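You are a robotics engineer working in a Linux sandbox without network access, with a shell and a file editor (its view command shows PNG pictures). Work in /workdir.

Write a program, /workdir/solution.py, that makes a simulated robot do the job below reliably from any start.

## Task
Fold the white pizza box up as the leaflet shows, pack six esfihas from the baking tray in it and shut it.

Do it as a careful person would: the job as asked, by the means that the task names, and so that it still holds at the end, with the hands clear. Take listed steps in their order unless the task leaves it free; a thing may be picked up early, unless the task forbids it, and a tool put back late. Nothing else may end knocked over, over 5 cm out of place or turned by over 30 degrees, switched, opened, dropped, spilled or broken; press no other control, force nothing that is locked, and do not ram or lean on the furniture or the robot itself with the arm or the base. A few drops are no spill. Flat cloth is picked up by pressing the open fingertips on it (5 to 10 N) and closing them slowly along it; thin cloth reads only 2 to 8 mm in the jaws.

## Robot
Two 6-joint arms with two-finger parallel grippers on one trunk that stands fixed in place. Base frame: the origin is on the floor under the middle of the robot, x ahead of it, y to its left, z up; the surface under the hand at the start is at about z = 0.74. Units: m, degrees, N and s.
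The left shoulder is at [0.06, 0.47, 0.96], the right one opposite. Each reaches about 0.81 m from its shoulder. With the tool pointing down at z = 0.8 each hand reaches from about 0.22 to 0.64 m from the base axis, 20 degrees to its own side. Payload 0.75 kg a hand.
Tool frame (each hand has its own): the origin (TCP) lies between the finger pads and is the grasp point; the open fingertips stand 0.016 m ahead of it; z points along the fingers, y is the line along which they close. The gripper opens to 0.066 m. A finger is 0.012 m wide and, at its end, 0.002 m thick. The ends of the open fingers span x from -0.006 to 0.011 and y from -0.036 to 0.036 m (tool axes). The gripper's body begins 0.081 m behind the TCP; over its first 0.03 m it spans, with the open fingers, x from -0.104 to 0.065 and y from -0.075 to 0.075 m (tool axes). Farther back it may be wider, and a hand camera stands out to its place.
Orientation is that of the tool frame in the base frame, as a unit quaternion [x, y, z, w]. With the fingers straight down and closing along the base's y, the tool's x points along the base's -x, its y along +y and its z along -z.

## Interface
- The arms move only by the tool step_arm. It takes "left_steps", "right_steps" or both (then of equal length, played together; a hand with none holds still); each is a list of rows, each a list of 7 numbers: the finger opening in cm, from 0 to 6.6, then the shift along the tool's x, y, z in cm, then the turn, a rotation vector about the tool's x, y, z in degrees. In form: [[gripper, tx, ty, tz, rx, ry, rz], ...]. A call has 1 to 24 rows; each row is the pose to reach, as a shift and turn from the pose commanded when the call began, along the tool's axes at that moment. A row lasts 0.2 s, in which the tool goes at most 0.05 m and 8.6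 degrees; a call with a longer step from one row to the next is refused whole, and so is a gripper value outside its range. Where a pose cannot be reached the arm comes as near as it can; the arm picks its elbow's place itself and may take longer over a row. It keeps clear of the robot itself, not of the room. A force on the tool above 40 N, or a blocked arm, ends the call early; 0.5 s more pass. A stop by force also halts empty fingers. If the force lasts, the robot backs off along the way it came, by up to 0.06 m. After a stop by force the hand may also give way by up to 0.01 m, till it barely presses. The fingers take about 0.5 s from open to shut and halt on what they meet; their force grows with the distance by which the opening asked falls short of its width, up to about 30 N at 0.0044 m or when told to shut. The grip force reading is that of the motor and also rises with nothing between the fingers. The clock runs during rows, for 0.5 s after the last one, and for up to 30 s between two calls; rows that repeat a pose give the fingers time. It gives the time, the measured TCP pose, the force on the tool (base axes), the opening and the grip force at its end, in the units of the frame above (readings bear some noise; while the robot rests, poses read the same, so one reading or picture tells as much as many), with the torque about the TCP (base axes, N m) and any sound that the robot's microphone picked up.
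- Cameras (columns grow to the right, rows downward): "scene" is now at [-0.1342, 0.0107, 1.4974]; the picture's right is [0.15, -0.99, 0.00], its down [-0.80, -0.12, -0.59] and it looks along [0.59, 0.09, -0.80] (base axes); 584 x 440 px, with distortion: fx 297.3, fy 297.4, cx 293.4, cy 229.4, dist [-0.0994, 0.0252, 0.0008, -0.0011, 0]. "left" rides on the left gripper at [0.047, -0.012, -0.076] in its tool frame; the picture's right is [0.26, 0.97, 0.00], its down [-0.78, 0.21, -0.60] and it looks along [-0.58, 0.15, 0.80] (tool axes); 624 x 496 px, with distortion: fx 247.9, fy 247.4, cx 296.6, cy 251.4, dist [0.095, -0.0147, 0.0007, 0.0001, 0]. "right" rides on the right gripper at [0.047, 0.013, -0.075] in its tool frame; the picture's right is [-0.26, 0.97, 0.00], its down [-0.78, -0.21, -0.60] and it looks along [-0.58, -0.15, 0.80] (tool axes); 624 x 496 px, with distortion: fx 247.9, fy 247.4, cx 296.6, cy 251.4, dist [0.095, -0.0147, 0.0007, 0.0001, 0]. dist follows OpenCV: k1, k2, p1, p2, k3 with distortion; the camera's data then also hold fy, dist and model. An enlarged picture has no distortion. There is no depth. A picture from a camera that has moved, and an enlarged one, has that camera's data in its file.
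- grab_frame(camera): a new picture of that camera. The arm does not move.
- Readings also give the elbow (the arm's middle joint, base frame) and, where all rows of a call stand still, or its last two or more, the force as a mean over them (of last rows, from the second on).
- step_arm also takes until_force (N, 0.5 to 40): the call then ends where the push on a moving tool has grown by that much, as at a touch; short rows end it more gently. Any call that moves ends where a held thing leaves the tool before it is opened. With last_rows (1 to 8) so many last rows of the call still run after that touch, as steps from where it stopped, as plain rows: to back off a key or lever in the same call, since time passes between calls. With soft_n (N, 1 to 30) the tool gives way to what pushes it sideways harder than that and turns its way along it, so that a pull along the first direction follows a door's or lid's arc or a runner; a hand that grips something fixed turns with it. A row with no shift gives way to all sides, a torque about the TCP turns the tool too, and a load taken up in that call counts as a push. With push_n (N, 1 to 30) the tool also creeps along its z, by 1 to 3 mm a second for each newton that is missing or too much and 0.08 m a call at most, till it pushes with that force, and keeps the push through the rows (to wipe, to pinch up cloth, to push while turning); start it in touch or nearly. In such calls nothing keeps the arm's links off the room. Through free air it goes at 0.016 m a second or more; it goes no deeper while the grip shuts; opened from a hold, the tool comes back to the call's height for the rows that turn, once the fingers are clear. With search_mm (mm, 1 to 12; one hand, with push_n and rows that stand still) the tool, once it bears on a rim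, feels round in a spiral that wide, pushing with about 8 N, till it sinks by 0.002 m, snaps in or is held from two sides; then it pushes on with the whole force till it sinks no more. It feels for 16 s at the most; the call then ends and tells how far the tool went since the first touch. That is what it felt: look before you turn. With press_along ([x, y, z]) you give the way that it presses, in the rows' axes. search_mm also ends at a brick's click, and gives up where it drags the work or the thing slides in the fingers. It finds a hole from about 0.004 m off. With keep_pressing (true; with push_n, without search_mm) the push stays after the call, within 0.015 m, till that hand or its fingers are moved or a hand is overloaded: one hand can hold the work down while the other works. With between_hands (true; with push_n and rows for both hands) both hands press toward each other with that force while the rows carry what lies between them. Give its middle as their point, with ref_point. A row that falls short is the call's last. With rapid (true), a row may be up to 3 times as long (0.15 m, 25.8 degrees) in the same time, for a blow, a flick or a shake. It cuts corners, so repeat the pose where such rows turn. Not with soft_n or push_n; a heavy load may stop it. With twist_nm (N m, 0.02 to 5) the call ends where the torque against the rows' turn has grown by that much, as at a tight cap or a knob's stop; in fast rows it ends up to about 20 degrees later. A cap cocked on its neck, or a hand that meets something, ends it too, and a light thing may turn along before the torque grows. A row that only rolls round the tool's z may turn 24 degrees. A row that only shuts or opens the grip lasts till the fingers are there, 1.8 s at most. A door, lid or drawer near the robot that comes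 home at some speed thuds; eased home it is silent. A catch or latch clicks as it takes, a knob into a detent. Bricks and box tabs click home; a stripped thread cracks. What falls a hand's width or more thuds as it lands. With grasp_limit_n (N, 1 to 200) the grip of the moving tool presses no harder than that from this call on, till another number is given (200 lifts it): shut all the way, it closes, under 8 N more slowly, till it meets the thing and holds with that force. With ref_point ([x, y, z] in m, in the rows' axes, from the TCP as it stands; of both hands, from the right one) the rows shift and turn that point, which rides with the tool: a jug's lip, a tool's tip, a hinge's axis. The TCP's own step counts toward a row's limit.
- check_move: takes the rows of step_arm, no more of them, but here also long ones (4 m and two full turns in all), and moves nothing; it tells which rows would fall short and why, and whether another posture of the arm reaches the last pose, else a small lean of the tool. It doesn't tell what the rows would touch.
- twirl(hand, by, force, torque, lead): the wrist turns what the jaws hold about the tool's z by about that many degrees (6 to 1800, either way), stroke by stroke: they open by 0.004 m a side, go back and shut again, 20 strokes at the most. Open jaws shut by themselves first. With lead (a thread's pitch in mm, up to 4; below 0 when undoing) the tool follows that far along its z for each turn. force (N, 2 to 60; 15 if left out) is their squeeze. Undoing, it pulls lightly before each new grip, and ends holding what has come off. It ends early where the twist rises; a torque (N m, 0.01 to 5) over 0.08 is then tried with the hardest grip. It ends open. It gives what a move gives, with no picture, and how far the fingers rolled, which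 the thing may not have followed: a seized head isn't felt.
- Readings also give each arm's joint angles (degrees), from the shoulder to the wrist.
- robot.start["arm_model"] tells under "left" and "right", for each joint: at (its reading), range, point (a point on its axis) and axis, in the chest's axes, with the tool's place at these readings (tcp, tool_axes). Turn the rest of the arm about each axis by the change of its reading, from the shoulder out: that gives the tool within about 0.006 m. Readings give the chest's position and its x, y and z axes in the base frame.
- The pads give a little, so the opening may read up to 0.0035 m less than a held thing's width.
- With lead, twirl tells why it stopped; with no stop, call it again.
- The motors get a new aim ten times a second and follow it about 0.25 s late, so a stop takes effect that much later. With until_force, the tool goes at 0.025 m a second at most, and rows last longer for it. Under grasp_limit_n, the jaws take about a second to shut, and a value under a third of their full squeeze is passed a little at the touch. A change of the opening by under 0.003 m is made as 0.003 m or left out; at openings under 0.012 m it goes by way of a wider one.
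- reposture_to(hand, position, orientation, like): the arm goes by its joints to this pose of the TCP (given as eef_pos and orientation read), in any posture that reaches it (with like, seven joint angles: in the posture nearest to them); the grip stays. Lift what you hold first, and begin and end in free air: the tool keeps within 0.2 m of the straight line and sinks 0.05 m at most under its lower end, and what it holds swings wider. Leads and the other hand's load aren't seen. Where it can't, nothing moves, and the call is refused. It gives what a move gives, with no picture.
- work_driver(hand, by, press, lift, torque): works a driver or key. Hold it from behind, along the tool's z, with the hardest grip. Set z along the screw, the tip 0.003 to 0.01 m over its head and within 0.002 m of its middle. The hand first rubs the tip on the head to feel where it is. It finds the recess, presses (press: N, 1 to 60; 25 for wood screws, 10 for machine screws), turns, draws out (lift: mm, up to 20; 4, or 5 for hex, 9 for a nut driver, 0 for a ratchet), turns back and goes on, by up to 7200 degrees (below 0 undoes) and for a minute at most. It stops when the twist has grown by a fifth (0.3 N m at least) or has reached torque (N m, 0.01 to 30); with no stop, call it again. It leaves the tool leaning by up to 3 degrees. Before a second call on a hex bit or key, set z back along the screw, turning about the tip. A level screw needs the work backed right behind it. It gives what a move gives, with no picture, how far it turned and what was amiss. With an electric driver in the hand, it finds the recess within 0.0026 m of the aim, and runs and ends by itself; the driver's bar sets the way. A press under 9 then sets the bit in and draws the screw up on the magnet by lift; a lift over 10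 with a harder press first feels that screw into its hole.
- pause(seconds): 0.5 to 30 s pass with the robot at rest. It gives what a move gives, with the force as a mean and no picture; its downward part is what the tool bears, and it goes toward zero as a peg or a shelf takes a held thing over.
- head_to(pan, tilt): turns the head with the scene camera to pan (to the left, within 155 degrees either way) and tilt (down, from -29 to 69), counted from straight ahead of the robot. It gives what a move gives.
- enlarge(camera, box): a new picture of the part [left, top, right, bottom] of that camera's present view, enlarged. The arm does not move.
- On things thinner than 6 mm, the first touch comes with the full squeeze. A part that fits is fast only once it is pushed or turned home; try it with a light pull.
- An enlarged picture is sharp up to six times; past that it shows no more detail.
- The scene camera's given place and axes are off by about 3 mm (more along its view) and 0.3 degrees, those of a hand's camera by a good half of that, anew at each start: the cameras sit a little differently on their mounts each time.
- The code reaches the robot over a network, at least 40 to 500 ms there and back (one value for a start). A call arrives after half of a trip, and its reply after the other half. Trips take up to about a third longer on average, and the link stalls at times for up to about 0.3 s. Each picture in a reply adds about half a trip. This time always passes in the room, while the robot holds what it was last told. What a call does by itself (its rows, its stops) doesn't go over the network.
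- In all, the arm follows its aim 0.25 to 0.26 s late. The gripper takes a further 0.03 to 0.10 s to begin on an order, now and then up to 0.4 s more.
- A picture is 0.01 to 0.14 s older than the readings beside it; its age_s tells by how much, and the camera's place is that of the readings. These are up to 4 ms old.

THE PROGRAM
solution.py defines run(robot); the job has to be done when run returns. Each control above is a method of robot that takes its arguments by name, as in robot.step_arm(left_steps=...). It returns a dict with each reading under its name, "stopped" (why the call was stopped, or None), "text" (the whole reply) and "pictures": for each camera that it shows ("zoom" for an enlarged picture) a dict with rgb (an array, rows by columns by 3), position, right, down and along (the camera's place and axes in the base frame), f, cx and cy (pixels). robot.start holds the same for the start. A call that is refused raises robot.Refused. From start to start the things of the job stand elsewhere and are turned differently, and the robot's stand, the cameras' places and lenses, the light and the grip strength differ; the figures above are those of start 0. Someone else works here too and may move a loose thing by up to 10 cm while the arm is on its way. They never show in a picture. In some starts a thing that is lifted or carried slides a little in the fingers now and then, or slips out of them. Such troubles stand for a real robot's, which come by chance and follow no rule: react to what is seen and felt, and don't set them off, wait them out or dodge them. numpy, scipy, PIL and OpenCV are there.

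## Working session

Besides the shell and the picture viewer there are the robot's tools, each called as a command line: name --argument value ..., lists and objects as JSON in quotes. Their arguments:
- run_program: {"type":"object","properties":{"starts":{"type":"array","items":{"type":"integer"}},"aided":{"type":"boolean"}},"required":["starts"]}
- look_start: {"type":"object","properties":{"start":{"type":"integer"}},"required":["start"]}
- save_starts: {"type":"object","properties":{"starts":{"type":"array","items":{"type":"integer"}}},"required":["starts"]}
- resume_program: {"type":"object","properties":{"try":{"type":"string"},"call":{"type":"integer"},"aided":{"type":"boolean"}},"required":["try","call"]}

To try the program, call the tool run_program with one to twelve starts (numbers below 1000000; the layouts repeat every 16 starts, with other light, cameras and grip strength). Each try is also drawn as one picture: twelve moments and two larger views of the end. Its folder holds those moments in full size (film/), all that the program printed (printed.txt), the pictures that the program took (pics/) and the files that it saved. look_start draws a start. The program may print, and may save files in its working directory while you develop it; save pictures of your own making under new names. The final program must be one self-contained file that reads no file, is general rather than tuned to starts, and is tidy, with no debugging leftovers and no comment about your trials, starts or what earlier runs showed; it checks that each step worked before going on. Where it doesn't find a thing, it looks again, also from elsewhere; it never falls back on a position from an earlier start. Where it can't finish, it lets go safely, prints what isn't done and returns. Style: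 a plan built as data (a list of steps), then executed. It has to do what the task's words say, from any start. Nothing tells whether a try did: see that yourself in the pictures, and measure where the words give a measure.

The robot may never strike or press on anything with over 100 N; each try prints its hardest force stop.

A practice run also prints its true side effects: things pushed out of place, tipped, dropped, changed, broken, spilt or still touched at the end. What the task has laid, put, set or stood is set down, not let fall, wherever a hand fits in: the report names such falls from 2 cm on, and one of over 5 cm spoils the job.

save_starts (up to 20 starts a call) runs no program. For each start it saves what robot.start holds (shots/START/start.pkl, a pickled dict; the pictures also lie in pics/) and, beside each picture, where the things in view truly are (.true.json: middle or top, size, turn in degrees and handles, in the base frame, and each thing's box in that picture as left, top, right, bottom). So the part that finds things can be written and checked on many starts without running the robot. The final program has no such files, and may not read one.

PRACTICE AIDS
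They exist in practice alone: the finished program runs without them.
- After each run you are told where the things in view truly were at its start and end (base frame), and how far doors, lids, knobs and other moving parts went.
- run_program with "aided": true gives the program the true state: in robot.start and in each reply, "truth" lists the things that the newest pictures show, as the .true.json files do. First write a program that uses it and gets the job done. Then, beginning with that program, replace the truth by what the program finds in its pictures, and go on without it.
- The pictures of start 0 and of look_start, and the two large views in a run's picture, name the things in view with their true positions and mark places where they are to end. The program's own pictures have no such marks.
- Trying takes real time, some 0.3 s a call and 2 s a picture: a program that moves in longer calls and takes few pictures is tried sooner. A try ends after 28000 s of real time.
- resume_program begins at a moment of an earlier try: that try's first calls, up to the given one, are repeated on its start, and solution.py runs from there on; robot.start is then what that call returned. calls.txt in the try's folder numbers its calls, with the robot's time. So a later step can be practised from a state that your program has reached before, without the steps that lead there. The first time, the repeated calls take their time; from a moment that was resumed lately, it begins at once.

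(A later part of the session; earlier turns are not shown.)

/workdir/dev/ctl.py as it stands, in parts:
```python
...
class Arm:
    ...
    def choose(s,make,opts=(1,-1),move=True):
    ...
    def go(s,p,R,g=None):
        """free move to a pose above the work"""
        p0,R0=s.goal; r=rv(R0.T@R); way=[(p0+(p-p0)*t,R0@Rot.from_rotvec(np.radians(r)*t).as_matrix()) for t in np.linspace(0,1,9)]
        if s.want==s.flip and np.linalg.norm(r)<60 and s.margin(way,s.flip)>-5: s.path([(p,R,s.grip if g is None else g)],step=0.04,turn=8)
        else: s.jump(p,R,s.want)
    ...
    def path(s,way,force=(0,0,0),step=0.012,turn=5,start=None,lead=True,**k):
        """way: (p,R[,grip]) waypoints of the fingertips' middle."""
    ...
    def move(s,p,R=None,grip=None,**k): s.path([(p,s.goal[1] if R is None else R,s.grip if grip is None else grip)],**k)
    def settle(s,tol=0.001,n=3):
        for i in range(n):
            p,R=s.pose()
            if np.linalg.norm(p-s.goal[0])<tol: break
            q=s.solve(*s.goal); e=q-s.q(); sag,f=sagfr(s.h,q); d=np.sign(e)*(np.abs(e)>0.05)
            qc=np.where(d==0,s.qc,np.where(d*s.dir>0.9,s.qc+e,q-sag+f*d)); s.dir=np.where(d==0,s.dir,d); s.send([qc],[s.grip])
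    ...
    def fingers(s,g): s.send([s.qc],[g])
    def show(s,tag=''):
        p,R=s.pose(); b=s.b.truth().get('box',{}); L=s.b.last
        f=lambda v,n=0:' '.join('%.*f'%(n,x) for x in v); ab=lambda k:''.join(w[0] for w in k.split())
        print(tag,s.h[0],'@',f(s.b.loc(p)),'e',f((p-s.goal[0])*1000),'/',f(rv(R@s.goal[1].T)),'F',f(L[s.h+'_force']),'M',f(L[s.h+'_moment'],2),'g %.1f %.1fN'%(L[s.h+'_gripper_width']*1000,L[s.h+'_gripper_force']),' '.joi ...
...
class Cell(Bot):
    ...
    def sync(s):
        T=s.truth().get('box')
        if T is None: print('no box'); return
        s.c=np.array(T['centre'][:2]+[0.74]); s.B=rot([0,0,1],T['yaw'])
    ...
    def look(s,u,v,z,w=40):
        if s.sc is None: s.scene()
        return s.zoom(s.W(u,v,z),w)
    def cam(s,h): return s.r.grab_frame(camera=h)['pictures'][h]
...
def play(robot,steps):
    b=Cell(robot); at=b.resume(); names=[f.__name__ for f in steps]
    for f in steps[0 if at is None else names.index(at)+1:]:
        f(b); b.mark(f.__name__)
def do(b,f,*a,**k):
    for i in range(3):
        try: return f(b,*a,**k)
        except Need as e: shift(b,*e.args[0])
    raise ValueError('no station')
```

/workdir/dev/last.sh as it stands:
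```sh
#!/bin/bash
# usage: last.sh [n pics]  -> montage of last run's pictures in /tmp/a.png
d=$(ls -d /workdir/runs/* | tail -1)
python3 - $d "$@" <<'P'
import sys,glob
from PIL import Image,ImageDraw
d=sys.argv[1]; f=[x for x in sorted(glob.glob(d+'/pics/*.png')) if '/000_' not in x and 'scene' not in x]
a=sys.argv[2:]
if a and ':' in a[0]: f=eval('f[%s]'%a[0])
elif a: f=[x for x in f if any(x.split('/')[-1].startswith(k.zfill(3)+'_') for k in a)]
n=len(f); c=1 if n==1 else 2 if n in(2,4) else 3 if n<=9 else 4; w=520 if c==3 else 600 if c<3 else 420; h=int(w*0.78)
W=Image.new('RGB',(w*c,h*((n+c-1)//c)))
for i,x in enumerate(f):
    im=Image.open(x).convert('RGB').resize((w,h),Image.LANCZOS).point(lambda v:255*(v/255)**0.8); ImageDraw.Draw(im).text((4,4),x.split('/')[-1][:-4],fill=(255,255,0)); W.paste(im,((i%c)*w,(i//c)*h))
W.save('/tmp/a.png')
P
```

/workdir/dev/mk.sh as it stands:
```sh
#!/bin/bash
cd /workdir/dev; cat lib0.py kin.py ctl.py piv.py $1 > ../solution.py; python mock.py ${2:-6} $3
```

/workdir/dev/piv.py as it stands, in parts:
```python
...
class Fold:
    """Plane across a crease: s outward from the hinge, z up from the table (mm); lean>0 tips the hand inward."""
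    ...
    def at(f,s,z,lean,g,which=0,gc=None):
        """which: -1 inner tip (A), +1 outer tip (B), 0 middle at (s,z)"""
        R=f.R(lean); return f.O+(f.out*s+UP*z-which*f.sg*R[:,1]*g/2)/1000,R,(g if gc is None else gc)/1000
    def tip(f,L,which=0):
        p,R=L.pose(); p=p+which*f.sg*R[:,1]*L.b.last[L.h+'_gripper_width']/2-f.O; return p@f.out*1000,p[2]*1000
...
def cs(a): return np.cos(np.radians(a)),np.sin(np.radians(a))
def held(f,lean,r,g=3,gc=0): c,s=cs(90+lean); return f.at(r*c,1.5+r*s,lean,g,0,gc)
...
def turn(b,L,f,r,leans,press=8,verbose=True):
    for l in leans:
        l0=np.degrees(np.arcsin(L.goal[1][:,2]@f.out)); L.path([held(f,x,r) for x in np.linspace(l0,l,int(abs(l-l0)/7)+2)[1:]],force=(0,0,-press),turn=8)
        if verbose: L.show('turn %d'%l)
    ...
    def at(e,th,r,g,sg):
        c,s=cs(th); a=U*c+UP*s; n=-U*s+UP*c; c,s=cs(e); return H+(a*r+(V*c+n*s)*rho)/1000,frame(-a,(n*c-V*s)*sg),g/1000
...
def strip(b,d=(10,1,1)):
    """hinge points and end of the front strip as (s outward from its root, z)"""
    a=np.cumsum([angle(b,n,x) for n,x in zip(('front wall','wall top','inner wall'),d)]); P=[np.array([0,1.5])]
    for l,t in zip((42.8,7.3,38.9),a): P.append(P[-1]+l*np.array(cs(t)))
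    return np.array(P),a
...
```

resume_program --try "033_start6" --call 225 --aided true

```text
start 6: the program ran to its end; ended at 467 s after 33 calls; force stops 0; side effects: none; picture: runs/035_start6/film.png
truly, at the start (base frame, m): white pizza box middle [0.413, 0.142, 0.741], turned 1.0 degrees; esfiha middle [0.474, -0.345, 0.753], turned 1.0 degrees; white pizza box inside top [0.412, 0.144, 0.743], turned 1.0 degrees; esfiha middle [0.397, -0.318, 0.753], turned 51.0 degrees; esfiha middle [0.502, -0.268, 0.753], turned -99.0 degrees; esfiha middle [0.452, -0.163, 0.753], turned -149.0 degrees; esfiha middle [0.424, -0.24, 0.753], turned -49.0 degrees; esfiha middle [0.529, -0.19, 0.753], turned 161.0 degrees; white pizza box front wall middle [0.415, 0.014, 0.741], turned to -0.0 degrees (shut 90.0, open 0.0); white pizza box left front ear middle [0.292, 0.01, 0.741], turned to 0.0 degrees (shut 90.0, open 0.0); white pizza box wall top middle [0.416, -0.011, 0.741], turned to 0.0 degrees (shut 90.0, open 0.0); white pizza box inner wall middle [0.416, -0.035, 0.741], turned to 0.0 degrees (shut 90.0, open 0.0); white pizza box left side middle [0.289, 0.14, 0.741], turned to 0.0 degrees (shut 90.0, open 0.0); white pizza box right front ear middle [0.538, 0.014, 0.741], turned to 0.0 degrees (shut 90.0, open 0.0); white pizza box right side middle [0.536, 0.145, 0.741], turned to 0.0 degrees (shut 90.0, open 0.0); baking tray middle [0.463, -0.254, 0.744], turned 161.0 degrees
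truly, at the end (base frame, m): white pizza box middle [0.347, 0.334, 0.742], turned -19.0 degrees; esfiha middle [0.474, -0.345, 0.753], turned 1.0 degrees; white pizza box inside top [0.348, 0.336, 0.743], turned -19.0 degrees; esfiha middle [0.397, -0.318, 0.753], turned 51.0 degrees; esfiha middle [0.502, -0.268, 0.753], turned -99.0 degrees; esfiha middle [0.452, -0.163, 0.753], turned -149.0 degrees; esfiha middle [0.424, -0.24, 0.753], turned -49.0 degrees; esfiha middle [0.529, -0.19, 0.753], turned 161.0 degrees; white pizza box inner wall middle [0.293, 0.18, 0.767], turned to 63.5 degrees (shut 90.0, open 0.0); white pizza box wall top middle [0.297, 0.19, 0.747], turned to 1.2 degrees (shut 90.0, open 0.0); white pizza box front wall middle [0.305, 0.213, 0.744], turned to 6.3 degrees (shut 90.0, open 0.0); white pizza box left front ear middle [0.232, 0.258, 0.771], turned to 76.5 degrees (shut 90.0, open 0.0); white pizza box right front ear middle [0.388, 0.203, 0.769], turned to 75.5 degrees (shut 90.0, open 0.0); white pizza box left side middle [0.244, 0.37, 0.762], turned to 70.4 degrees (shut 90.0, open 0.0); white pizza box right side middle [0.448, 0.299, 0.763], turned to 75.4 degrees (shut 90.0, open 0.0); white pizza box left back ear middle [0.301, 0.466, 0.77], turned to 75.7 degrees (shut 90.0, open 0.0)
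truly, parts that move: white pizza box front wall turns from 90 (shut) to 0 (open) degrees: -0 at the start, -0 to 12.9 on the way, 6.3 at the end; white pizza box left front ear turns from 90 (shut) to 0 (open) degrees: 0 at the start, 0 to 76.9 on the way, 76.5 at the end; white pizza box wall top turns from 90 (shut) to 0 (open) degrees: 0 at the start, -1.3 to 12.5 on the way, 1.2 at the end; white pizza box inner wall turns from 90 (shut) to 0 (open) degrees: 0 at the start, 0 to 124.7 on the way, 63.5 at the end; white pizza box left side turns from 90 (shut) to 0 (open) degrees: 0 at the start, 0 to 70.5 on the way, 70.4 at the end; white pizza box right front ear turns from 90 (shut) to 0 (open) degrees: 0 at the start, 0 to 75.6 on the way, 75.5 at the end; white pizza box right side turns from 90 (shut) to 0 (open) degrees: 0 at the start, 0 to 81.4 on the way, 75.4 at the end; white pizza box left back ear turns from 90 (shut) to 0 (open) degrees: 75.8 at the start, 75.7 to 75.8 on the way, 75.7 at the end
choose -22 -1 0
choose station [  0.34   0.31 -20.  ] 12.0
choose 15 0 0
shifted l @ 110 50 68 e -0 -0 -0 / -0 -0 -0 F 0 -0 -4 M 0.00 -0.06 -0.02 g 26.1 0.1N rs=76 rbe=76 rfe=76 lbe=76 fw=12 ls=70 box 340 310 742 -20.0  
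choose 12 -1 0
bit 11 l @ 1 -162 15 e 2 2 3 / 0 -0 1 F -2 7 5 M 0.16 -0.05 -0.17 g 2.6 20.6N iw=14 wt=12 fw=11 rfe=76 lfe=77 rs=75 ls=70 rbe=76 box 342 313 742 -20.0  
turn 0 l @ -1 -155 17 e -1 1 -1 / 0 0 -0 F 3 -5 2 M 0.29 0.16 0.06 g 2.3 21.2N iw=68 wt=12 fw=7 rfe=76 lfe=77 rs=75 ls=70 rbe=76 box 343 312 742 -20.0  
turn 52 l @ -3 -144 11 e -2 2 -5 / 1 -0 -0 F -4 1 6 M 0.13 0.02 -0.01 g 2.0 21.2N iw=125 fw=5 wt=10 rfe=76 lfe=77 rs=75 ls=70 rbe=76 box 344 313 742 -21.0  
off l @ 2 -167 71 e -0 1 -0 / -0 0 -0 F -1 0 -4 M -0.07 -0.07 0.07 g 18.2 0.1N iw=64 fw=9 rfe=76 lfe=76 rs=75 ls=70 rbe=76 box 338 312 742 -20.0  
MARK curlA clock 447.5
choose 15 -1 0
shut l @ -1 -124 2 e 0 4 2 / 0 -0 -0 F 1 -1 19 M 0.82 -0.01 -0.04 g 56.4 1.4N iw=61 rfe=76 lfe=76 rs=75 ls=70 rbe=76 box 346 332 742 -19.0  
lean 12 l @ -1 -120 8 e -0 4 0 / 0 -0 -1 F 2 -1 16 M 0.59 -0.02 -0.14 g 50.8 0.0N iw=80 wt=3 rfe=76 lfe=76 rs=75 ls=70 rbe=76 box 346 332 742 -19.0  
up l @ -5 -149 62 e -2 1 0 / -0 -0 -0 F 3 -5 -4 M 0.01 -0.02 0.05 g 65.3 0.0N iw=64 fw=6 lfe=76 rfe=76 ls=70 rs=75 lbe=76 box 347 334 742 -19.0  
MARK pryA clock 466.3
```

```bash
cd /workdir/dev
cat >> piv.py <<'E'
def chain(f,a,r,lean=None,g=3,gc=0,dz=0):
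    """fingers on the inner wall, r from its hinge, with the strip at absolute angles a"""
    P=np.array([0,1.5+dz])+42.8*np.array(cs(a[0]))+7.3*np.array(cs(a[1]))+r*np.array(cs(a[2]))
    return f.at(*P,a[2]-90 if lean is None else lean,g,0,gc)
def raise1(b,lean=-48,r=23):
    L=b.L; f=Fold(b,0,-106.5,(0,-1)); P,a=strip(b); se,ze=P[3][0],P[3][1]-1.5
    def make(o): f.sg=o; return [f.at(se,2,lean,34,1)[:2]]+[chain(f,(min(90,t-20),t-10,t),r)[:2] for t in range(40,151,10)]
    f.sg=L.choose(make); sb=se-(39-r)*cs(90+lean)[0]; zb=ze-(39-r)*cs(90+lean)[1]
    L.go(*f.at(se+14,50,lean,30,1)); L.path([f.at(se+10,8,lean,30,1)]); L.settle(); L.path([f.at(se,max(1.5,zb),lean,30,1),f.at(sb,max(1.5,zb),lean,30,1)],step=0.006)
    t0=90+lean; L.path([chain(f,(t0-22,t0-11,t0),r)],step=0.004); L.show('bit')
    for t1 in(65,90,112): L.path([chain(f,(t-22,t-11,t),r) for t in np.linspace(t0,t1,5)[1:]],turn=8); t0=t1; L.show('up %d'%t1)
    L.path([chain(f,(90,t-11,t),r) for t in np.linspace(t0,142,5)[1:]],turn=8,force=(0,0,-6)); L.show('over'); b.f=f
E
cat > e18.py <<'E'
def pitchF(b): pass
def raiseA(b): b.look(0,-100,20,60); do(b,raise1); b.cam('left'); b.look(0,-100,20,60)
def run(robot): play(robot,[pitchF,raiseA])
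E
./mk.sh e18.py 6 .336,.263,5
```

```text
mock ok, calls 17 ['-21 -1 0', 'station [  0.31   0.35 -10.  ] 12.0', '15 0 0', '12 -1 0']
```

resume_program --try "033_start6" --call 225 --aided true

```text
start 6: the program ran to its end; ended at 444 s after 19 calls; force stops 0; side effects: esfiha box inner is still touched; picture: runs/036_start6/film.png
truly, at the start (base frame, m): white pizza box middle [0.413, 0.142, 0.741], turned 1.0 degrees; esfiha middle [0.474, -0.345, 0.753], turned 1.0 degrees; white pizza box inside top [0.412, 0.144, 0.743], turned 1.0 degrees; esfiha middle [0.397, -0.318, 0.753], turned 51.0 degrees; esfiha middle [0.502, -0.268, 0.753], turned -99.0 degrees; esfiha middle [0.452, -0.163, 0.753], turned -149.0 degrees; esfiha middle [0.424, -0.24, 0.753], turned -49.0 degrees; esfiha middle [0.529, -0.19, 0.753], turned 161.0 degrees; white pizza box front wall middle [0.415, 0.014, 0.741], turned to -0.0 degrees (shut 90.0, open 0.0); white pizza box left front ear middle [0.292, 0.01, 0.741], turned to 0.0 degrees (shut 90.0, open 0.0); white pizza box wall top middle [0.416, -0.011, 0.741], turned to 0.0 degrees (shut 90.0, open 0.0); white pizza box inner wall middle [0.416, -0.035, 0.741], turned to 0.0 degrees (shut 90.0, open 0.0); white pizza box left side middle [0.289, 0.14, 0.741], turned to 0.0 degrees (shut 90.0, open 0.0); white pizza box right front ear middle [0.538, 0.014, 0.741], turned to 0.0 degrees (shut 90.0, open 0.0); white pizza box right side middle [0.536, 0.145, 0.741], turned to 0.0 degrees (shut 90.0, open 0.0); baking tray middle [0.463, -0.254, 0.744], turned 161.0 degrees
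truly, at the end (base frame, m): white pizza box middle [0.316, 0.378, 0.741], turned -10.0 degrees; esfiha middle [0.474, -0.345, 0.753], turned 1.0 degrees; white pizza box inside top [0.316, 0.379, 0.743], turned -10.0 degrees; esfiha middle [0.397, -0.318, 0.753], turned 51.0 degrees; esfiha middle [0.502, -0.268, 0.753], turned -99.0 degrees; esfiha middle [0.452, -0.163, 0.753], turned -149.0 degrees; esfiha middle [0.424, -0.24, 0.753], turned -49.0 degrees; esfiha middle [0.529, -0.19, 0.753], turned 161.0 degrees; white pizza box inner wall middle [0.296, 0.263, 0.796], turned to 38.2 degrees (shut 90.0, open 0.0); white pizza box wall top middle [0.294, 0.247, 0.779], turned to 48.0 degrees (shut 90.0, open 0.0); white pizza box front wall middle [0.296, 0.259, 0.759], turned to 51.6 degrees (shut 90.0, open 0.0); white pizza box right front ear middle [0.379, 0.256, 0.769], turned to 76.1 degrees (shut 90.0, open 0.0); white pizza box left front ear middle [0.215, 0.284, 0.771], turned to 76.5 degrees (shut 90.0, open 0.0); white pizza box right side middle [0.422, 0.36, 0.762], turned to 73.9 degrees (shut 90.0, open 0.0); white pizza box left side middle [0.209, 0.396, 0.762], turned to 70.4 degrees (shut 90.0, open 0.0); white pizza box left back ear middle [0.249, 0.5, 0.77], turned to 75.7 degrees (shut 90.0, open 0.0)
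truly, parts that move: white pizza box front wall turns from 90 (shut) to 0 (open) degrees: -0 at the start, -0 to 56.2 on the way, 51.6 at the end; white pizza box left front ear turns from 90 (shut) to 0 (open) degrees: 0 at the start, 0 to 76.9 on the way, 76.5 at the end; white pizza box wall top turns from 90 (shut) to 0 (open) degrees: 0 at the start, 0 to 48 on the way, 48 at the end; white pizza box inner wall turns from 90 (shut) to 0 (open) degrees: 0 at the start, 0 to 38.2 on the way, 38.2 at the end; white pizza box left side turns from 90 (shut) to 0 (open) degrees: 0 at the start, 0 to 70.5 on the way, 70.4 at the end; white pizza box right front ear turns from 90 (shut) to 0 (open) degrees: 0 at the start, 0 to 77.2 on the way, 76.1 at the end; white pizza box right side turns from 90 (shut) to 0 (open) degrees: 0 at the start, 0 to 81.4 on the way, 73.9 at the end; white pizza box left back ear turns from 90 (shut) to 0 (open) degrees: 75.8 at the start, 75.7 to 75.8 on the way, 75.7 at the end
choose -21 -1 0
choose station [  0.31   0.35 -10.  ] 12.0
choose 15 0 0
shifted l @ 111 49 67 e -0 0 -0 / 0 -0 -0 F 0 0 -4 M -0.06 -0.03 -0.03 g 26.1 0.1N rs=76 rbe=76 rfe=76 lbe=76 fw=13 ls=70 box 310 349 742 -9.0  
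choose 12 -1 0
bit l @ -1 -169 36 e -0 2 1 / 1 0 -0 F 1 -6 -4 M 0.05 -0.10 0.04 g 2.3 14.0N iw=9 wt=8 fw=21 rfe=76 lfe=76 rs=75 ls=70 rbe=76 box 311 357 742 -9.0  
up 65 l @ -0 -152 57 e -0 0 -0 / 0 -0 0 F 3 -5 -2 M 0.22 0.01 0.10 g 2.6 14.1N iw=14 wt=14 fw=31 rfe=76 lfe=76 rs=75 ls=70 rbe=76 box 312 360 744 -9.0 1 
up 90 l @ 0 -123 70 e 0 1 -1 / 0 -0 -0 F 4 -5 -2 M 0.28 0.01 -0.02 g 3.3 16.1N iw=20 wt=20 fw=38 rfe=76 lfe=76 rs=75 ls=70 rbe=76 box 315 373 746 -10.0 2 
up 112 l @ -1 -96 73 e -1 1 -0 / 0 -0 -1 F 4 -3 -3 M 0.23 0.14 -0.08 g 3.3 16.1N iw=23 wt=23 fw=56 rfe=77 lfe=76 rs=74 ls=70 rbe=76 box 316 378 743 -10.0 1 
over l @ -2 -81 59 e -1 3 -5 / 2 -0 -0 F -4 1 5 M 0.24 0.11 -0.09 g 2.3 14.5N iw=38 wt=48 fw=52 rfe=76 lfe=76 rs=74 ls=70 rbe=76 box 316 378 742 -10.0  
MARK raiseA clock 442.9
```

```bash
cd /workdir/dev; python - <<'E'
s=open('piv.py').read()
a=s.index("def raise1(")
s=s[:a]+'''def raise1(b,lean=-48,r=16):
    L=b.L; f=Fold(b,0,-106.5,(0,-1)); P,a=strip(b); se,ze=P[3][0],P[3][1]-1.5
    def make(o): f.sg=o; return [f.at(se,2,lean,34,1)[:2]]+[chain(f,(min(90,t-20),t-10,t),r)[:2] for t in range(40,151,10)]
    f.sg=L.choose(make); sb=se-(39-r)*cs(90+lean)[0]; zb=ze-(39-r)*cs(90+lean)[1]
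    L.go(*f.at(se+14,50,lean,30,1)); L.path([f.at(se+10,8,lean,30,1)]); L.settle(); L.path([f.at(se,max(1.5,zb),lean,30,1),f.at(sb,max(1.5,zb),lean,30,1)],step=0.006)
    t0=90+lean; L.path([chain(f,(t0-22,t0-11,t0),r)],step=0.004)
    L.path([chain(f,(t-28,t-14,t),r) for t in np.linspace(t0+8,105,9)],turn=8); L.show('up')
    L.path([chain(f,(t*.8-4,t*.9-2,t),r) for t in np.linspace(95,t0,8)],turn=8); L.path([chain(f,(30,36,t0),r,g=18,gc=18)]); b.sync(); L.show('loose'); b.L.sg=f.sg
def raise2(b,lean=-48,r=28,top=97):
    L=b.L; f=Fold(b,0,-106.5,(0,-1),L.sg); P,a=strip(b,(25,6,6)); c,s=cs(90+lean); M=P[1]-np.array([c,s])*(42.8-r)+np.array([s,-c])*3
    L.path([f.at(*M,lean,18)],step=0.006); L.show('deep'); L.path([held(f,lean,r)],step=0.004,force=(0,0,-3)); L.show('bit')
    turn(b,L,f,r,[-20,top-90],5); turn(b,L,f,r,[-38],2); L.path([held(f,-38,r,14,14)]); b.sync(); f=Fold(b,0,-106.5,(0,-1),L.sg); L.path([held(f,-38,76,14,14)]); L.show('out')
def over(b,r=26):
    L=b.L; f=Fold(b,0,-106.5,(0,-1),L.sg); L.path([held(f,-38,76)])
    L.path([chain(f,(t-t/8+6,t-t/16+3,t),r) for t in np.linspace(58,96,6)],turn=8); L.show('up')
    L.path([chain(f,(90,t-12,t),r) for t in np.linspace(104,142,6)],turn=8,force=(0,0,-5)); L.show('over'); b.look(0,-100,20,60)
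    x,z=f.tip(L,1); L.path([f.at(x,z-2,52,20,1),f.at(-27,56,48,36,1),f.at(-29,44,40,42,1)],force=(0,0,-5),step=0.005); L.show('down')
    L.path([f.at(-28,43,0,42,1)],force=(0,0,-6)); L.show('upright'); b.look(0,-100,20,60)
def tuck(b):
    L=b.L; f=Fold(b,0,-106.5,(0,-1),L.sg)
    L.path([f.at(-28,43,-8,42,1),f.at(-28,43,-8,8,1)],force=(0,0,-6)); L.path([f.at(-36,43,8,8,-1),f.at(-36,43,8,44,-1)],force=(0,0,-6)); L.show('swapped'); b.sync(); f=Fold(b,0,-106.5,(0,-1),L.sg)
    L.path([f.at(-36,34,4,42,-1),f.at(-32,24,0,36,-1)],force=(0,0,-6),step=0.005); L.show('half'); b.look(0,-100,20,60)
    L.path([f.at(-20,17,0,22,-1),f.at(-9,14,0,10,-1,0)],force=(0,0,-6),step=0.004); L.show('shut'); print(b.last['text'][-200:])
    L.path([f.at(-9,11,0,10,-1,0)],force=(0,0,-15),step=0.004); L.show('pressed'); b.look(0,-100,20,60)
    L.fingers(0.03); L.move(L.goal[0]+[0,0,0.08]); L.show('off'); b.look(0,-100,20,60)
'''
open('piv.py','w').write(s)
E
cat > e18.py <<'E'
def pitchF(b): pass
def raiseA(b): b.look(0,-100,20,60); do(b,raise1)
def raiseB(b): raise2(b)
def overA(b): over(b)
def tuckA(b): tuck(b)
def run(robot): play(robot,[pitchF,raiseA,raiseB,overA,tuckA])
E
./mk.sh e18.py 6 .336,.263,5
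```

```text
mock ok, calls 35 ['-21 -1 0', 'station [  0.31   0.35 -10.  ] 12.0', '15 0 0', '12 -1 0']
```

resume_program --try "033_start6" --call 225 --aided true

```text
start 6: the program ran to its end; ended at 487 s after 39 calls; force stops 1, the hardest at 40 N; side effects: none; picture: runs/037_start6/film.png
truly, at the start (base frame, m): white pizza box middle [0.413, 0.142, 0.741], turned 1.0 degrees; esfiha middle [0.474, -0.345, 0.753], turned 1.0 degrees; white pizza box inside top [0.412, 0.144, 0.743], turned 1.0 degrees; esfiha middle [0.397, -0.318, 0.753], turned 51.0 degrees; esfiha middle [0.502, -0.268, 0.753], turned -99.0 degrees; esfiha middle [0.452, -0.163, 0.753], turned -149.0 degrees; esfiha middle [0.424, -0.24, 0.753], turned -49.0 degrees; esfiha middle [0.529, -0.19, 0.753], turned 161.0 degrees; white pizza box front wall middle [0.415, 0.014, 0.741], turned to -0.0 degrees (shut 90.0, open 0.0); white pizza box left front ear middle [0.292, 0.01, 0.741], turned to 0.0 degrees (shut 90.0, open 0.0); white pizza box wall top middle [0.416, -0.011, 0.741], turned to 0.0 degrees (shut 90.0, open 0.0); white pizza box inner wall middle [0.416, -0.035, 0.741], turned to 0.0 degrees (shut 90.0, open 0.0); white pizza box left side middle [0.289, 0.14, 0.741], turned to 0.0 degrees (shut 90.0, open 0.0); white pizza box right front ear middle [0.538, 0.014, 0.741], turned to 0.0 degrees (shut 90.0, open 0.0); white pizza box right side middle [0.536, 0.145, 0.741], turned to 0.0 degrees (shut 90.0, open 0.0); baking tray middle [0.463, -0.254, 0.744], turned 161.0 degrees
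truly, at the end (base frame, m): white pizza box middle [0.335, 0.474, 0.742], turned -11.0 degrees; esfiha middle [0.474, -0.345, 0.753], turned 1.0 degrees; white pizza box inside top [0.335, 0.476, 0.743], turned -11.0 degrees; esfiha middle [0.397, -0.318, 0.753], turned 51.0 degrees; esfiha middle [0.502, -0.268, 0.753], turned -99.0 degrees; esfiha middle [0.452, -0.163, 0.753], turned -149.0 degrees; esfiha middle [0.424, -0.24, 0.753], turned -49.0 degrees; esfiha middle [0.529, -0.19, 0.753], turned 161.0 degrees; white pizza box inner wall middle [0.308, 0.33, 0.798], turned to 13.9 degrees (shut 90.0, open 0.0); white pizza box wall top middle [0.309, 0.338, 0.775], turned to 15.4 degrees (shut 90.0, open 0.0); white pizza box front wall middle [0.312, 0.354, 0.757], turned to 44.3 degrees (shut 90.0, open 0.0); white pizza box right front ear middle [0.396, 0.351, 0.77], turned to 75.9 degrees (shut 90.0, open 0.0); white pizza box left front ear middle [0.231, 0.383, 0.771], turned to 76.6 degrees (shut 90.0, open 0.0); white pizza box right side middle [0.441, 0.454, 0.762], turned to 72.1 degrees (shut 90.0, open 0.0); white pizza box left side middle [0.227, 0.495, 0.762], turned to 67.8 degrees (shut 90.0, open 0.0); white pizza box right back ear middle [0.439, 0.566, 0.769], turned to 75.4 degrees (shut 90.0, open 0.0)
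truly, parts that move: white pizza box front wall turns from 90 (shut) to 0 (open) degrees: -0 at the start, -0 to 92.2 on the way, 44.3 at the end; white pizza box left front ear turns from 90 (shut) to 0 (open) degrees: 0 at the start, 0 to 100.2 on the way, 76.6 at the end; white pizza box wall top turns from 90 (shut) to 0 (open) degrees: 0 at the start, 0 to 35.4 on the way, 15.4 at the end; white pizza box inner wall turns from 90 (shut) to 0 (open) degrees: 0 at the start, 0 to 32.5 on the way, 13.9 at the end; white pizza box left side turns from 90 (shut) to 0 (open) degrees: 0 at the start, 0 to 70.5 on the way, 67.8 at the end; white pizza box right front ear turns from 90 (shut) to 0 (open) degrees: 0 at the start, 0 to 98.3 on the way, 75.9 at the end; white pizza box right side turns from 90 (shut) to 0 (open) degrees: 0 at the start, 0 to 81.5 on the way, 72.1 at the end; white pizza box left back ear turns from 90 (shut) to 0 (open) degrees: 75.8 at the start, 75.4 to 75.8 on the way, 75.4 at the end
9 iw=10 fw=59 rfe=78 lfe=77 rs=74 ls=70 rbe=76 box 312 368 741 -10.0  
turn 7 l @ -1 -103 33 e -1 0 3 / 0 -0 -0 F -2 -0 13 M 0.33 -0.09 0.03 g 4.6 20.8N wt=9 iw=10 fw=81 rfe=86 lfe=86 rs=72 ls=68 rbe=76 box 312 368 741 -10.0  
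turn -38 l @ 1 -123 24 e 1 1 0 / -0 -0 0 F -3 6 4 M 0.05 -0.05 -0.08 g 2.3 21.2N wt=5 iw=7 fw=48 rfe=76 lfe=77 rs=72 ls=68 rbe=76 box 312 366 742 -10.0  
out l @ -0 -153 62 e 0 1 1 / -0 -0 0 F 0 0 -5 M -0.06 -0.14 0.03 g 14.5 0.1N iw=8 wt=8 fw=40 rfe=76 lfe=77 rs=72 ls=68 rbe=76 box 312 366 744 -10.0 1 
MARK raiseB clock 457.1
up l @ 1 -101 76 e 1 2 -1 / 0 -0 -0 F 4 -3 -3 M 0.17 0.06 -0.07 g 2.0 21.1N iw=18 wt=16 fw=59 rfe=78 lfe=77 rs=72 ls=68 rbe=76 box 320 391 745 -11.0 2 
over l @ -2 -80 62 e -1 2 -3 / 1 -0 -0 F -3 2 5 M 0.24 0.14 -0.09 g 2.0 21.3N iw=32 wt=35 fw=72 rfe=83 lfe=82 rs=72 ls=68 rbe=76 box 318 383 741 -11.0  
down l @ 1 -64 33 e 1 -3 3 / -0 -1 0 F 1 -2 6 M -0.31 0.06 -0.01 g 43.6 4.0N iw=16 wt=22 fw=92 rfe=98 lfe=100 rs=72 ls=68 rbe=76 box 320 388 741 -11.0  
upright l @ -4 -56 41 e -3 2 -2 / 0 1 0 F -4 4 0 M -0.05 -0.03 -0.05 g 41.9 0.0N iw=14 wt=15 fw=47 rfe=76 lfe=77 rs=72 ls=68 rbe=75 box 328 442 742 -11.0  
MARK overA clock 469.4
swapped l @ -5 -90 43 e -4 3 -3 / 1 1 -0 F -4 4 1 M 0.02 -0.08 -0.14 g 43.9 0.1N iw=13 wt=15 fw=41 lfe=77 rfe=76 ls=68 rs=72 lbe=76 box 327 438 742 -11.0  
half l @ -2 -93 22 e -2 0 -2 / 0 0 0 F -3 3 2 M 0.01 0.06 -0.02 g 35.0 0.0N wt=15 fw=47 iw=14 rfe=76 lfe=77 rs=72 ls=68 rbe=75 box 335 475 741 -11.0  
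shut l @ -1 -96 16 e 1 6 2 / 0 0 0 F -7 9 23 M 0.76 -0.06 -0.15 g 17.5 20.6N wt=31 fw=41 iw=16 rfe=76 lfe=77 rs=72 ls=68 rbe=75 box 335 474 742 -11.0  
llow a turn about the tool's z of: [190.0, -160.0]
chest position: [-0.0004, -0.0001, 0.9599]
chest axes: [[1.0, 0.0, 0.0003], [0.0, 1.0, 0.0001], [-0.0003, -0.0001, 1.0]]
head pan, tilt: [-3.6, 44.5]
['stopped in row 2 (left hand): the force on the tool passed its limit at 40 N (the readings are from after the stop); the commanded pose is now the m
STOP stopped in row 2 (left hand): the force on the tool passed its limit at 40 N (the readings are from after the stop); the commanded pose is now the measured one
pressed l @ -0 -97 17 e 1 6 6 / 1 0 0 F -1 0 9 M 0.36 -0.03 0.10 g 16.8 19.3N wt=32 fw=41 iw=16 rfe=76 lfe=77 rs=72 ls=68 rbe=75 box 335 473 742 -11.0  
off l @ -2 -103 88 e -2 -0 -3 / 0 0 0 F -0 1 -4 M -0.04 -0.04 -0.04 g 29.7 0.0N iw=14 wt=15 fw=44 lfe=77 rfe=76 rs=72 ls=68 lbe=75 box 335 474 742 -11.0  
MARK tuckA clock 487.0
```

```bash
cd /workdir; sed -n 5,14p runs/037_start6/printed.txt | cut -c1-200; cat runs/037_start6/calls.txt | tail -40 | tr '\n' ';'; dev/last.sh 1:5
```

```text
choose 12 -1 0
up l @ -1 -110 65 e -0 2 -1 / 0 -0 -0 F 4 -2 -3 M 0.23 0.06 -0.11 g 3.0 15.9N iw=29 wt=28 fw=38 rfe=76 lfe=76 rs=75 ls=70 rbe=76 box 320 378 747 -11.0 3 
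loose l @ 0 -171 39 e -1 -0 1 / 0 0 0 F -3 6 2 M -0.14 -0.03 0.08 g 18.2 0.3N iw=11 wt=11 fw=17 rfe=76 lfe=76 rs=75 ls=70 rbe=76 box 310 359 742 -10.0  
MARK raiseA clock 442.4
deep l @ -1 -142 7 e -1 -3 4 / -0 0 -0 F -0 -10 10 M 0.10 0.16 0.01 g 16.8 0.2N wt=11 iw=11 fw=16 rfe=76 lfe=76 rs=75 ls=70 rbe=76 box 310 360 742 -10.0  
bit l @ -1 -127 18 e -0 1 -2 / 0 0 -0 F 2 -4 -3 M 0.05 0.01 0.15 g 3.3 20.8N wt=9 iw=10 fw=32 rfe=76 lfe=76 rs=75 ls=70 rbe=76 box 312 369 742 -10.0 1 
turn -20 l @ -1 -116 28 e -1 0 0 / 0 -0 -0 F 1 -5 2 M 0.37 -0.05 0.11 g 3.6 20.8N wt=9 iw=10 fw=59 rfe=78 lfe=77 rs=74 ls=70 rbe=76 box 312 368 741 -10.0  
turn 7 l @ -1 -103 33 e -1 0 3 / 0 -0 -0 F -2 -0 13 M 0.33 -0.09 0.03 g 4.6 20.8N wt=9 iw=10 fw=81 rfe=86 lfe=86 rs=72 ls=68 rbe=76 box 312 368 741 -10.0  
turn -38 l @ 1 -123 24 e 1 1 0 / -0 -0 0 F -3 6 4 M 0.05 -0.05 -0.08 g 2.3 21.2N wt=5 iw=7 fw=48 rfe=76 lfe=77 rs=72 ls=68 rbe=76 box 312 366 742 -10.0  
out l @ -0 -153 62 e 0 1 1 / -0 -0 0 F 0 0 -5 M -0.06 -0.14 0.03 g 14.5 0.1N iw=8 wt=8 fw=40 rfe=76 lfe=77 rs=72 ls=68 rbe=76 box 312 366 744 -10.0 1 
225 414.9 s step_arm;226 415.1 s grab_frame;227 415.5 s enlarge;228 418.2 s reposture_to;229 420.2 s step_arm;230 421.3 s step_arm;231 423.6 s step_arm;232 424.8 s step_arm;233 426.7 s step_arm;234 429.6 s reposture_to;235 431.3 s step_arm;236 433.3 s step_arm;237 435.0 s step_arm;238 438.0 s step_arm;239 440.7 s step_arm;240 442.4 s step_arm;241 444.9 s step_arm;242 447.6 s step_arm;243 449.6 s step_arm;244 451.4 s step_arm;245 453.7 s step_arm;246 455.4 s step_arm;247 457.1 s step_arm;248 458.7 s step_arm;249 460.9 s step_arm;250 463.1 s step_arm;251 463.4 s enlarge;252 466.8 s step_arm;253 469.4 s step_arm;254 469.6 s enlarge;255 471.4 s step_arm;256 473.6 s step_arm;257 478.8 s step_arm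;258 479.1 s enlarge;259 481.6 s step_arm;260 483.2 s step_arm;261 483.4 s enlarge;262 484.6 s step_arm;263 487.0 s step_arm;264 487.3 s enlarge;
```

View /tmp/a.png

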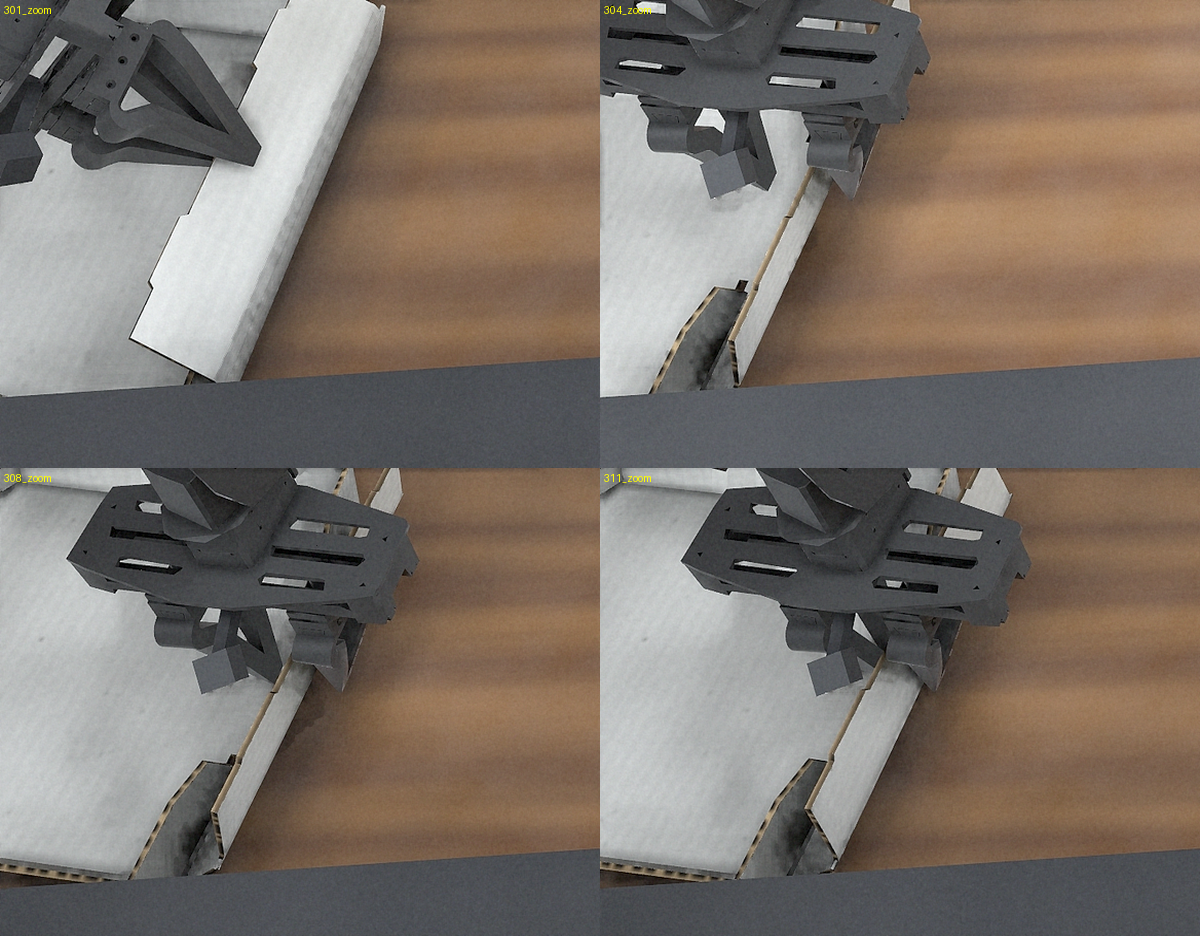

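```bash
cd /workdir/dev; python - <<'E'
s=open('piv.py').read()
a=s.index("def over(")
s=s[:a]+'''def front(b): b.sync(); return Fold(b,0,-106.5,(0,-1),b.L.sg)
def over(b,r=28):
    L=b.L; f=front(b); P,a=strip(b,(48,8,8)); L.path([chain(f,a,r,g=14,gc=14)]); L.path([chain(f,a,r)])
    def ang(t): t1=a[0]+(t-a[2])*0.36; return t1,(t1+t)/2,t
    L.path([chain(f,ang(t),r) for t in np.linspace(a[2]+8,142,10)],turn=8,force=(0,0,-5)); L.show('over'); f=front(b)
    x,z=f.tip(L,1); print(x,z); L.path([f.at(x,z-1,52,14,1),f.at(x-4,z-9,52,26,1)],force=(0,0,-4),step=0.004); L.show('down'); f=front(b); x,z=f.tip(L,1); print(x,z); b.look(0,-100,20,60)
    L.path([f.at(-30,47,44,34,1)],force=(0,0,-5),step=0.004); L.show('down'); f=front(b); print(f.tip(L,1))
    L.path([f.at(-30,45,20,38,1),f.at(-30,45,0,38,1)],force=(0,0,-6)); L.show('upright'); f=front(b); print(f.tip(L,1)); b.look(0,-100,20,60)
'''+s[s.index("def tuck("):]
s=s.replace("def raise2(b,lean=-48,r=28,top=97)","def raise2(b,lean=-48,r=28,top=113)").replace("turn(b,L,f,r,[-20,top-90],5); turn(b,L,f,r,[-38],2); L.path([held(f,-38,r,14,14)]); b.sync(); f=Fold(b,0,-106.5,(0,-1),L.sg); L.path([held(f,-38,76,14,14)])","turn(b,L,f,r,[top-90],5); turn(b,L,f,r,[-28],2); L.path([held(f,-28,r,16,16)]); b.sync(); f=Fold(b,0,-106.5,(0,-1),L.sg); L.path([held(f,-30,72,18,18)])")
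open('piv.py','w').write(s)
E
cat > e18.py <<'E'
def raiseA(b): b.L.sg=1
def raiseB(b): b.look(0,-100,20,60); raise2(b)
def overA(b): over(b)
def run(robot): play(robot,[raiseA,raiseB,overA])
E
./mk.sh e18.py 6 .31,.36,-10
```

```text
              ~~~~~~^^^ "/workdir/solution.py", line 315, in raise2
    L.path([f.at(*M,lean,18)],step=0.006); L.show('deep'); L.path([held(f,lean,r)],step=0.004,force=(0,0,-3)); L.show('bit')
    ~~~~~~^^^^^^^^^^^^^^^^^^^^^^^^^^^^^^^ "/workdir/solution.py", line 135, in path
    for i in range(1,n+1): D.append(s.solve(p0+(p-p0)*i/n,R0@Rot.from_rotvec(np.radians(r)*i/n).as_matrix())); G.append(g0+(g-g0)*i/n)
                                    ~~~~~~~^^^^^^^^^^^^^^^^^^^^^^^^^^^^^^^^^^^^^^^^^^^^^^^^^^^^^^^^^^^^^^^^^ "/workdir/solution.py", line 90, in solve
    if (q<LIM[:,0]+1).any() or (q>LIM[:,1]-1).any() or q[2]<18: raise ValueError('limit %s %s'%(p,q))
                                                                ^^^^^^^^^^^^^^^^^^^^^^^^^^^^^^^^^^^^^
ValueError: limit [0.31456178 0.14409301 0.84703763] [ 67.79160556  28.68536825  95.71085725 -31.11000224  74.02259065 175.2412467 ]
```

resume_program --try "037_start6" --call 240 --aided true

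```text
start 6: the program ran to its end; ended at 472 s after 16 calls; force stops 0; side effects: esfiha box inner is still touched; picture: runs/038_start6/film.png
truly, at the start (base frame, m): white pizza box middle [0.413, 0.142, 0.741], turned 1.0 degrees; esfiha middle [0.474, -0.345, 0.753], turned 1.0 degrees; white pizza box inside top [0.412, 0.144, 0.743], turned 1.0 degrees; esfiha middle [0.397, -0.318, 0.753], turned 51.0 degrees; esfiha middle [0.502, -0.268, 0.753], turned -99.0 degrees; esfiha middle [0.452, -0.163, 0.753], turned -149.0 degrees; esfiha middle [0.424, -0.24, 0.753], turned -49.0 degrees; esfiha middle [0.529, -0.19, 0.753], turned 161.0 degrees; white pizza box front wall middle [0.415, 0.014, 0.741], turned to -0.0 degrees (shut 90.0, open 0.0); white pizza box left front ear middle [0.292, 0.01, 0.741], turned to 0.0 degrees (shut 90.0, open 0.0); white pizza box wall top middle [0.416, -0.011, 0.741], turned to 0.0 degrees (shut 90.0, open 0.0); white pizza box inner wall middle [0.416, -0.035, 0.741], turned to 0.0 degrees (shut 90.0, open 0.0); white pizza box left side middle [0.289, 0.14, 0.741], turned to 0.0 degrees (shut 90.0, open 0.0); white pizza box right front ear middle [0.538, 0.014, 0.741], turned to 0.0 degrees (shut 90.0, open 0.0); white pizza box right side middle [0.536, 0.145, 0.741], turned to 0.0 degrees (shut 90.0, open 0.0); baking tray middle [0.463, -0.254, 0.744], turned 161.0 degrees
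truly, at the end (base frame, m): white pizza box middle [0.314, 0.372, 0.741], turned -11.0 degrees; esfiha middle [0.474, -0.345, 0.753], turned 1.0 degrees; white pizza box inside top [0.314, 0.374, 0.743], turned -11.0 degrees; esfiha middle [0.397, -0.318, 0.753], turned 51.0 degrees; esfiha middle [0.502, -0.268, 0.753], turned -99.0 degrees; esfiha middle [0.452, -0.163, 0.753], turned -149.0 degrees; esfiha middle [0.424, -0.24, 0.753], turned -49.0 degrees; esfiha middle [0.529, -0.19, 0.753], turned 161.0 degrees; white pizza box inner wall middle [0.3, 0.303, 0.791], turned to 23.3 degrees (shut 90.0, open 0.0); white pizza box wall top middle [0.296, 0.281, 0.785], turned to 41.1 degrees (shut 90.0, open 0.0); white pizza box front wall middle [0.294, 0.273, 0.763], turned to 103.9 degrees (shut 90.0, open 0.0); white pizza box right front ear middle [0.389, 0.273, 0.768], turned to 140.3 degrees (shut 90.0, open 0.0); white pizza box left front ear middle [0.206, 0.309, 0.768], turned to 140.1 degrees (shut 90.0, open 0.0); white pizza box right side middle [0.421, 0.351, 0.762], turned to 67.9 degrees (shut 90.0, open 0.0); white pizza box left side middle [0.206, 0.393, 0.762], turned to 68.4 degrees (shut 90.0, open 0.0); white pizza box right back ear middle [0.421, 0.462, 0.77], turned to 75.7 degrees (shut 90.0, open 0.0)
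truly, parts that move: white pizza box front wall turns from 90 (shut) to 0 (open) degrees: -0 at the start, -0 to 103.9 on the way, 103.9 at the end; white pizza box left front ear turns from 90 (shut) to 0 (open) degrees: 0 at the start, 0 to 140.1 on the way, 140.1 at the end; white pizza box wall top turns from 90 (shut) to 0 (open) degrees: 0 at the start, 0 to 41.1 on the way, 41.1 at the end; white pizza box inner wall turns from 90 (shut) to 0 (open) degrees: 0 at the start, 0 to 32.3 on the way, 23.3 at the end; white pizza box left side turns from 90 (shut) to 0 (open) degrees: 0 at the start, 0 to 70.5 on the way, 68.4 at the end; white pizza box right front ear turns from 90 (shut) to 0 (open) degrees: 0 at the start, 0 to 146.2 on the way, 140.3 at the end; white pizza box right side turns from 90 (shut) to 0 (open) degrees: 0 at the start, 0 to 81.5 on the way, 67.9 at the end; white pizza box left back ear turns from 90 (shut) to 0 (open) degrees: 75.8 at the start, 75.7 to 75.8 on the way, 75.7 at the end
deep l @ -1 -142 7 e -1 -3 4 / -0 0 -0 F -0 -9 10 M 0.12 0.15 0.03 g 17.2 0.1N wt=11 iw=11 fw=16 rfe=76 lfe=76 rs=75 ls=70 lbe=76 box 310 360 742 -10.0  
bit l @ -1 -127 19 e -1 1 -1 / -0 0 -0 F 2 -5 -4 M 0.07 0.05 0.10 g 3.3 21.5N wt=9 iw=10 fw=32 rfe=76 lfe=76 rs=75 ls=70 lbe=76 box 312 368 743 -10.0 1 
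turn 23 l @ -1 -96 32 e -1 0 4 / -0 -0 -0 F -6 6 26 M 0.31 0.16 0.03 g 5.3 21.2N wt=12 iw=10 fw=95 rfe=105 lfe=102 rs=72 ls=68 lbe=76 box 312 368 741 -10.0  
turn -28 l @ 0 -119 27 e 0 0 0 / -0 -0 0 F -2 5 4 M 0.03 -0.01 -0.09 g 2.3 20.9N wt=5 fw=59 iw=6 rfe=78 lfe=77 rs=72 ls=68 lbe=76 box 311 364 742 -10.0  
out l @ 1 -143 65 e 1 -0 1 / -0 0 0 F 0 1 -4 M -0.03 -0.08 -0.01 g 16.2 0.4N iw=8 wt=8 fw=49 rfe=76 lfe=77 rs=72 ls=68 lbe=76 box 310 365 743 -10.0 1 
MARK raiseB clock 457.0
over l @ -2 -90 65 e -2 2 -3 / 1 0 -1 F -5 2 9 M 0.06 0.16 -0.13 g 2.0 20.9N iw=32 wt=40 fw=68 rfe=81 lfe=80 rs=72 ls=68 lbe=76 box 313 370 742 -11.0  
-10.124764818022044 65.34792931725019
down l @ 1 -85 46 e 0 -1 -0 / 0 -0 -0 F -4 -1 10 M -0.10 0.12 0.03 g 27.4 3.1N iw=22 wt=30 fw=89 rfe=97 lfe=100 rs=72 ls=68 lbe=76 box 313 371 742 -11.0  
-11.937947859789954 56.74464883222874
down l @ 1 -67 38 e 0 -3 3 / -0 -0 0 F 2 -4 4 M -0.37 0.06 -0.01 g 32.3 4.2N iw=23 wt=40 fw=103 rfe=146 lfe=138 rs=71 ls=68 rbe=76 box 314 372 741 -11.0  
(np.float64(-26.868916623994178), np.float64(49.36735628603739))
upright l @ 2 -61 50 e 2 -4 5 / -0 -0 -0 F -7 3 22 M -0.44 0.24 -0.05 g 38.9 0.0N iw=23 wt=41 fw=104 rfe=140 lfe=140 rs=68 ls=68 rbe=76 box 314 372 741 -11.0  
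(np.float64(-25.637886635596374), np.float64(50.298943823161466))
MARK overA clock 471.5
```

```bash
cd /workdir; cat runs/038_start6/calls.txt | tail -17 | tr '\n' ';'; dev/last.sh 1:3
```

```text
240 442.4 s step_arm;241 442.6 s grab_frame;242 443.0 s enlarge;243 445.6 s step_arm;244 448.3 s step_arm;245 451.6 s step_arm;246 454.2 s step_arm;247 455.3 s step_arm;248 457.0 s step_arm;249 458.5 s step_arm;250 460.2 s step_arm;251 463.3 s step_arm;252 465.7 s step_arm;253 465.9 s enlarge;254 468.3 s step_arm;255 471.5 s step_arm;256 471.8 s enlarge;
```

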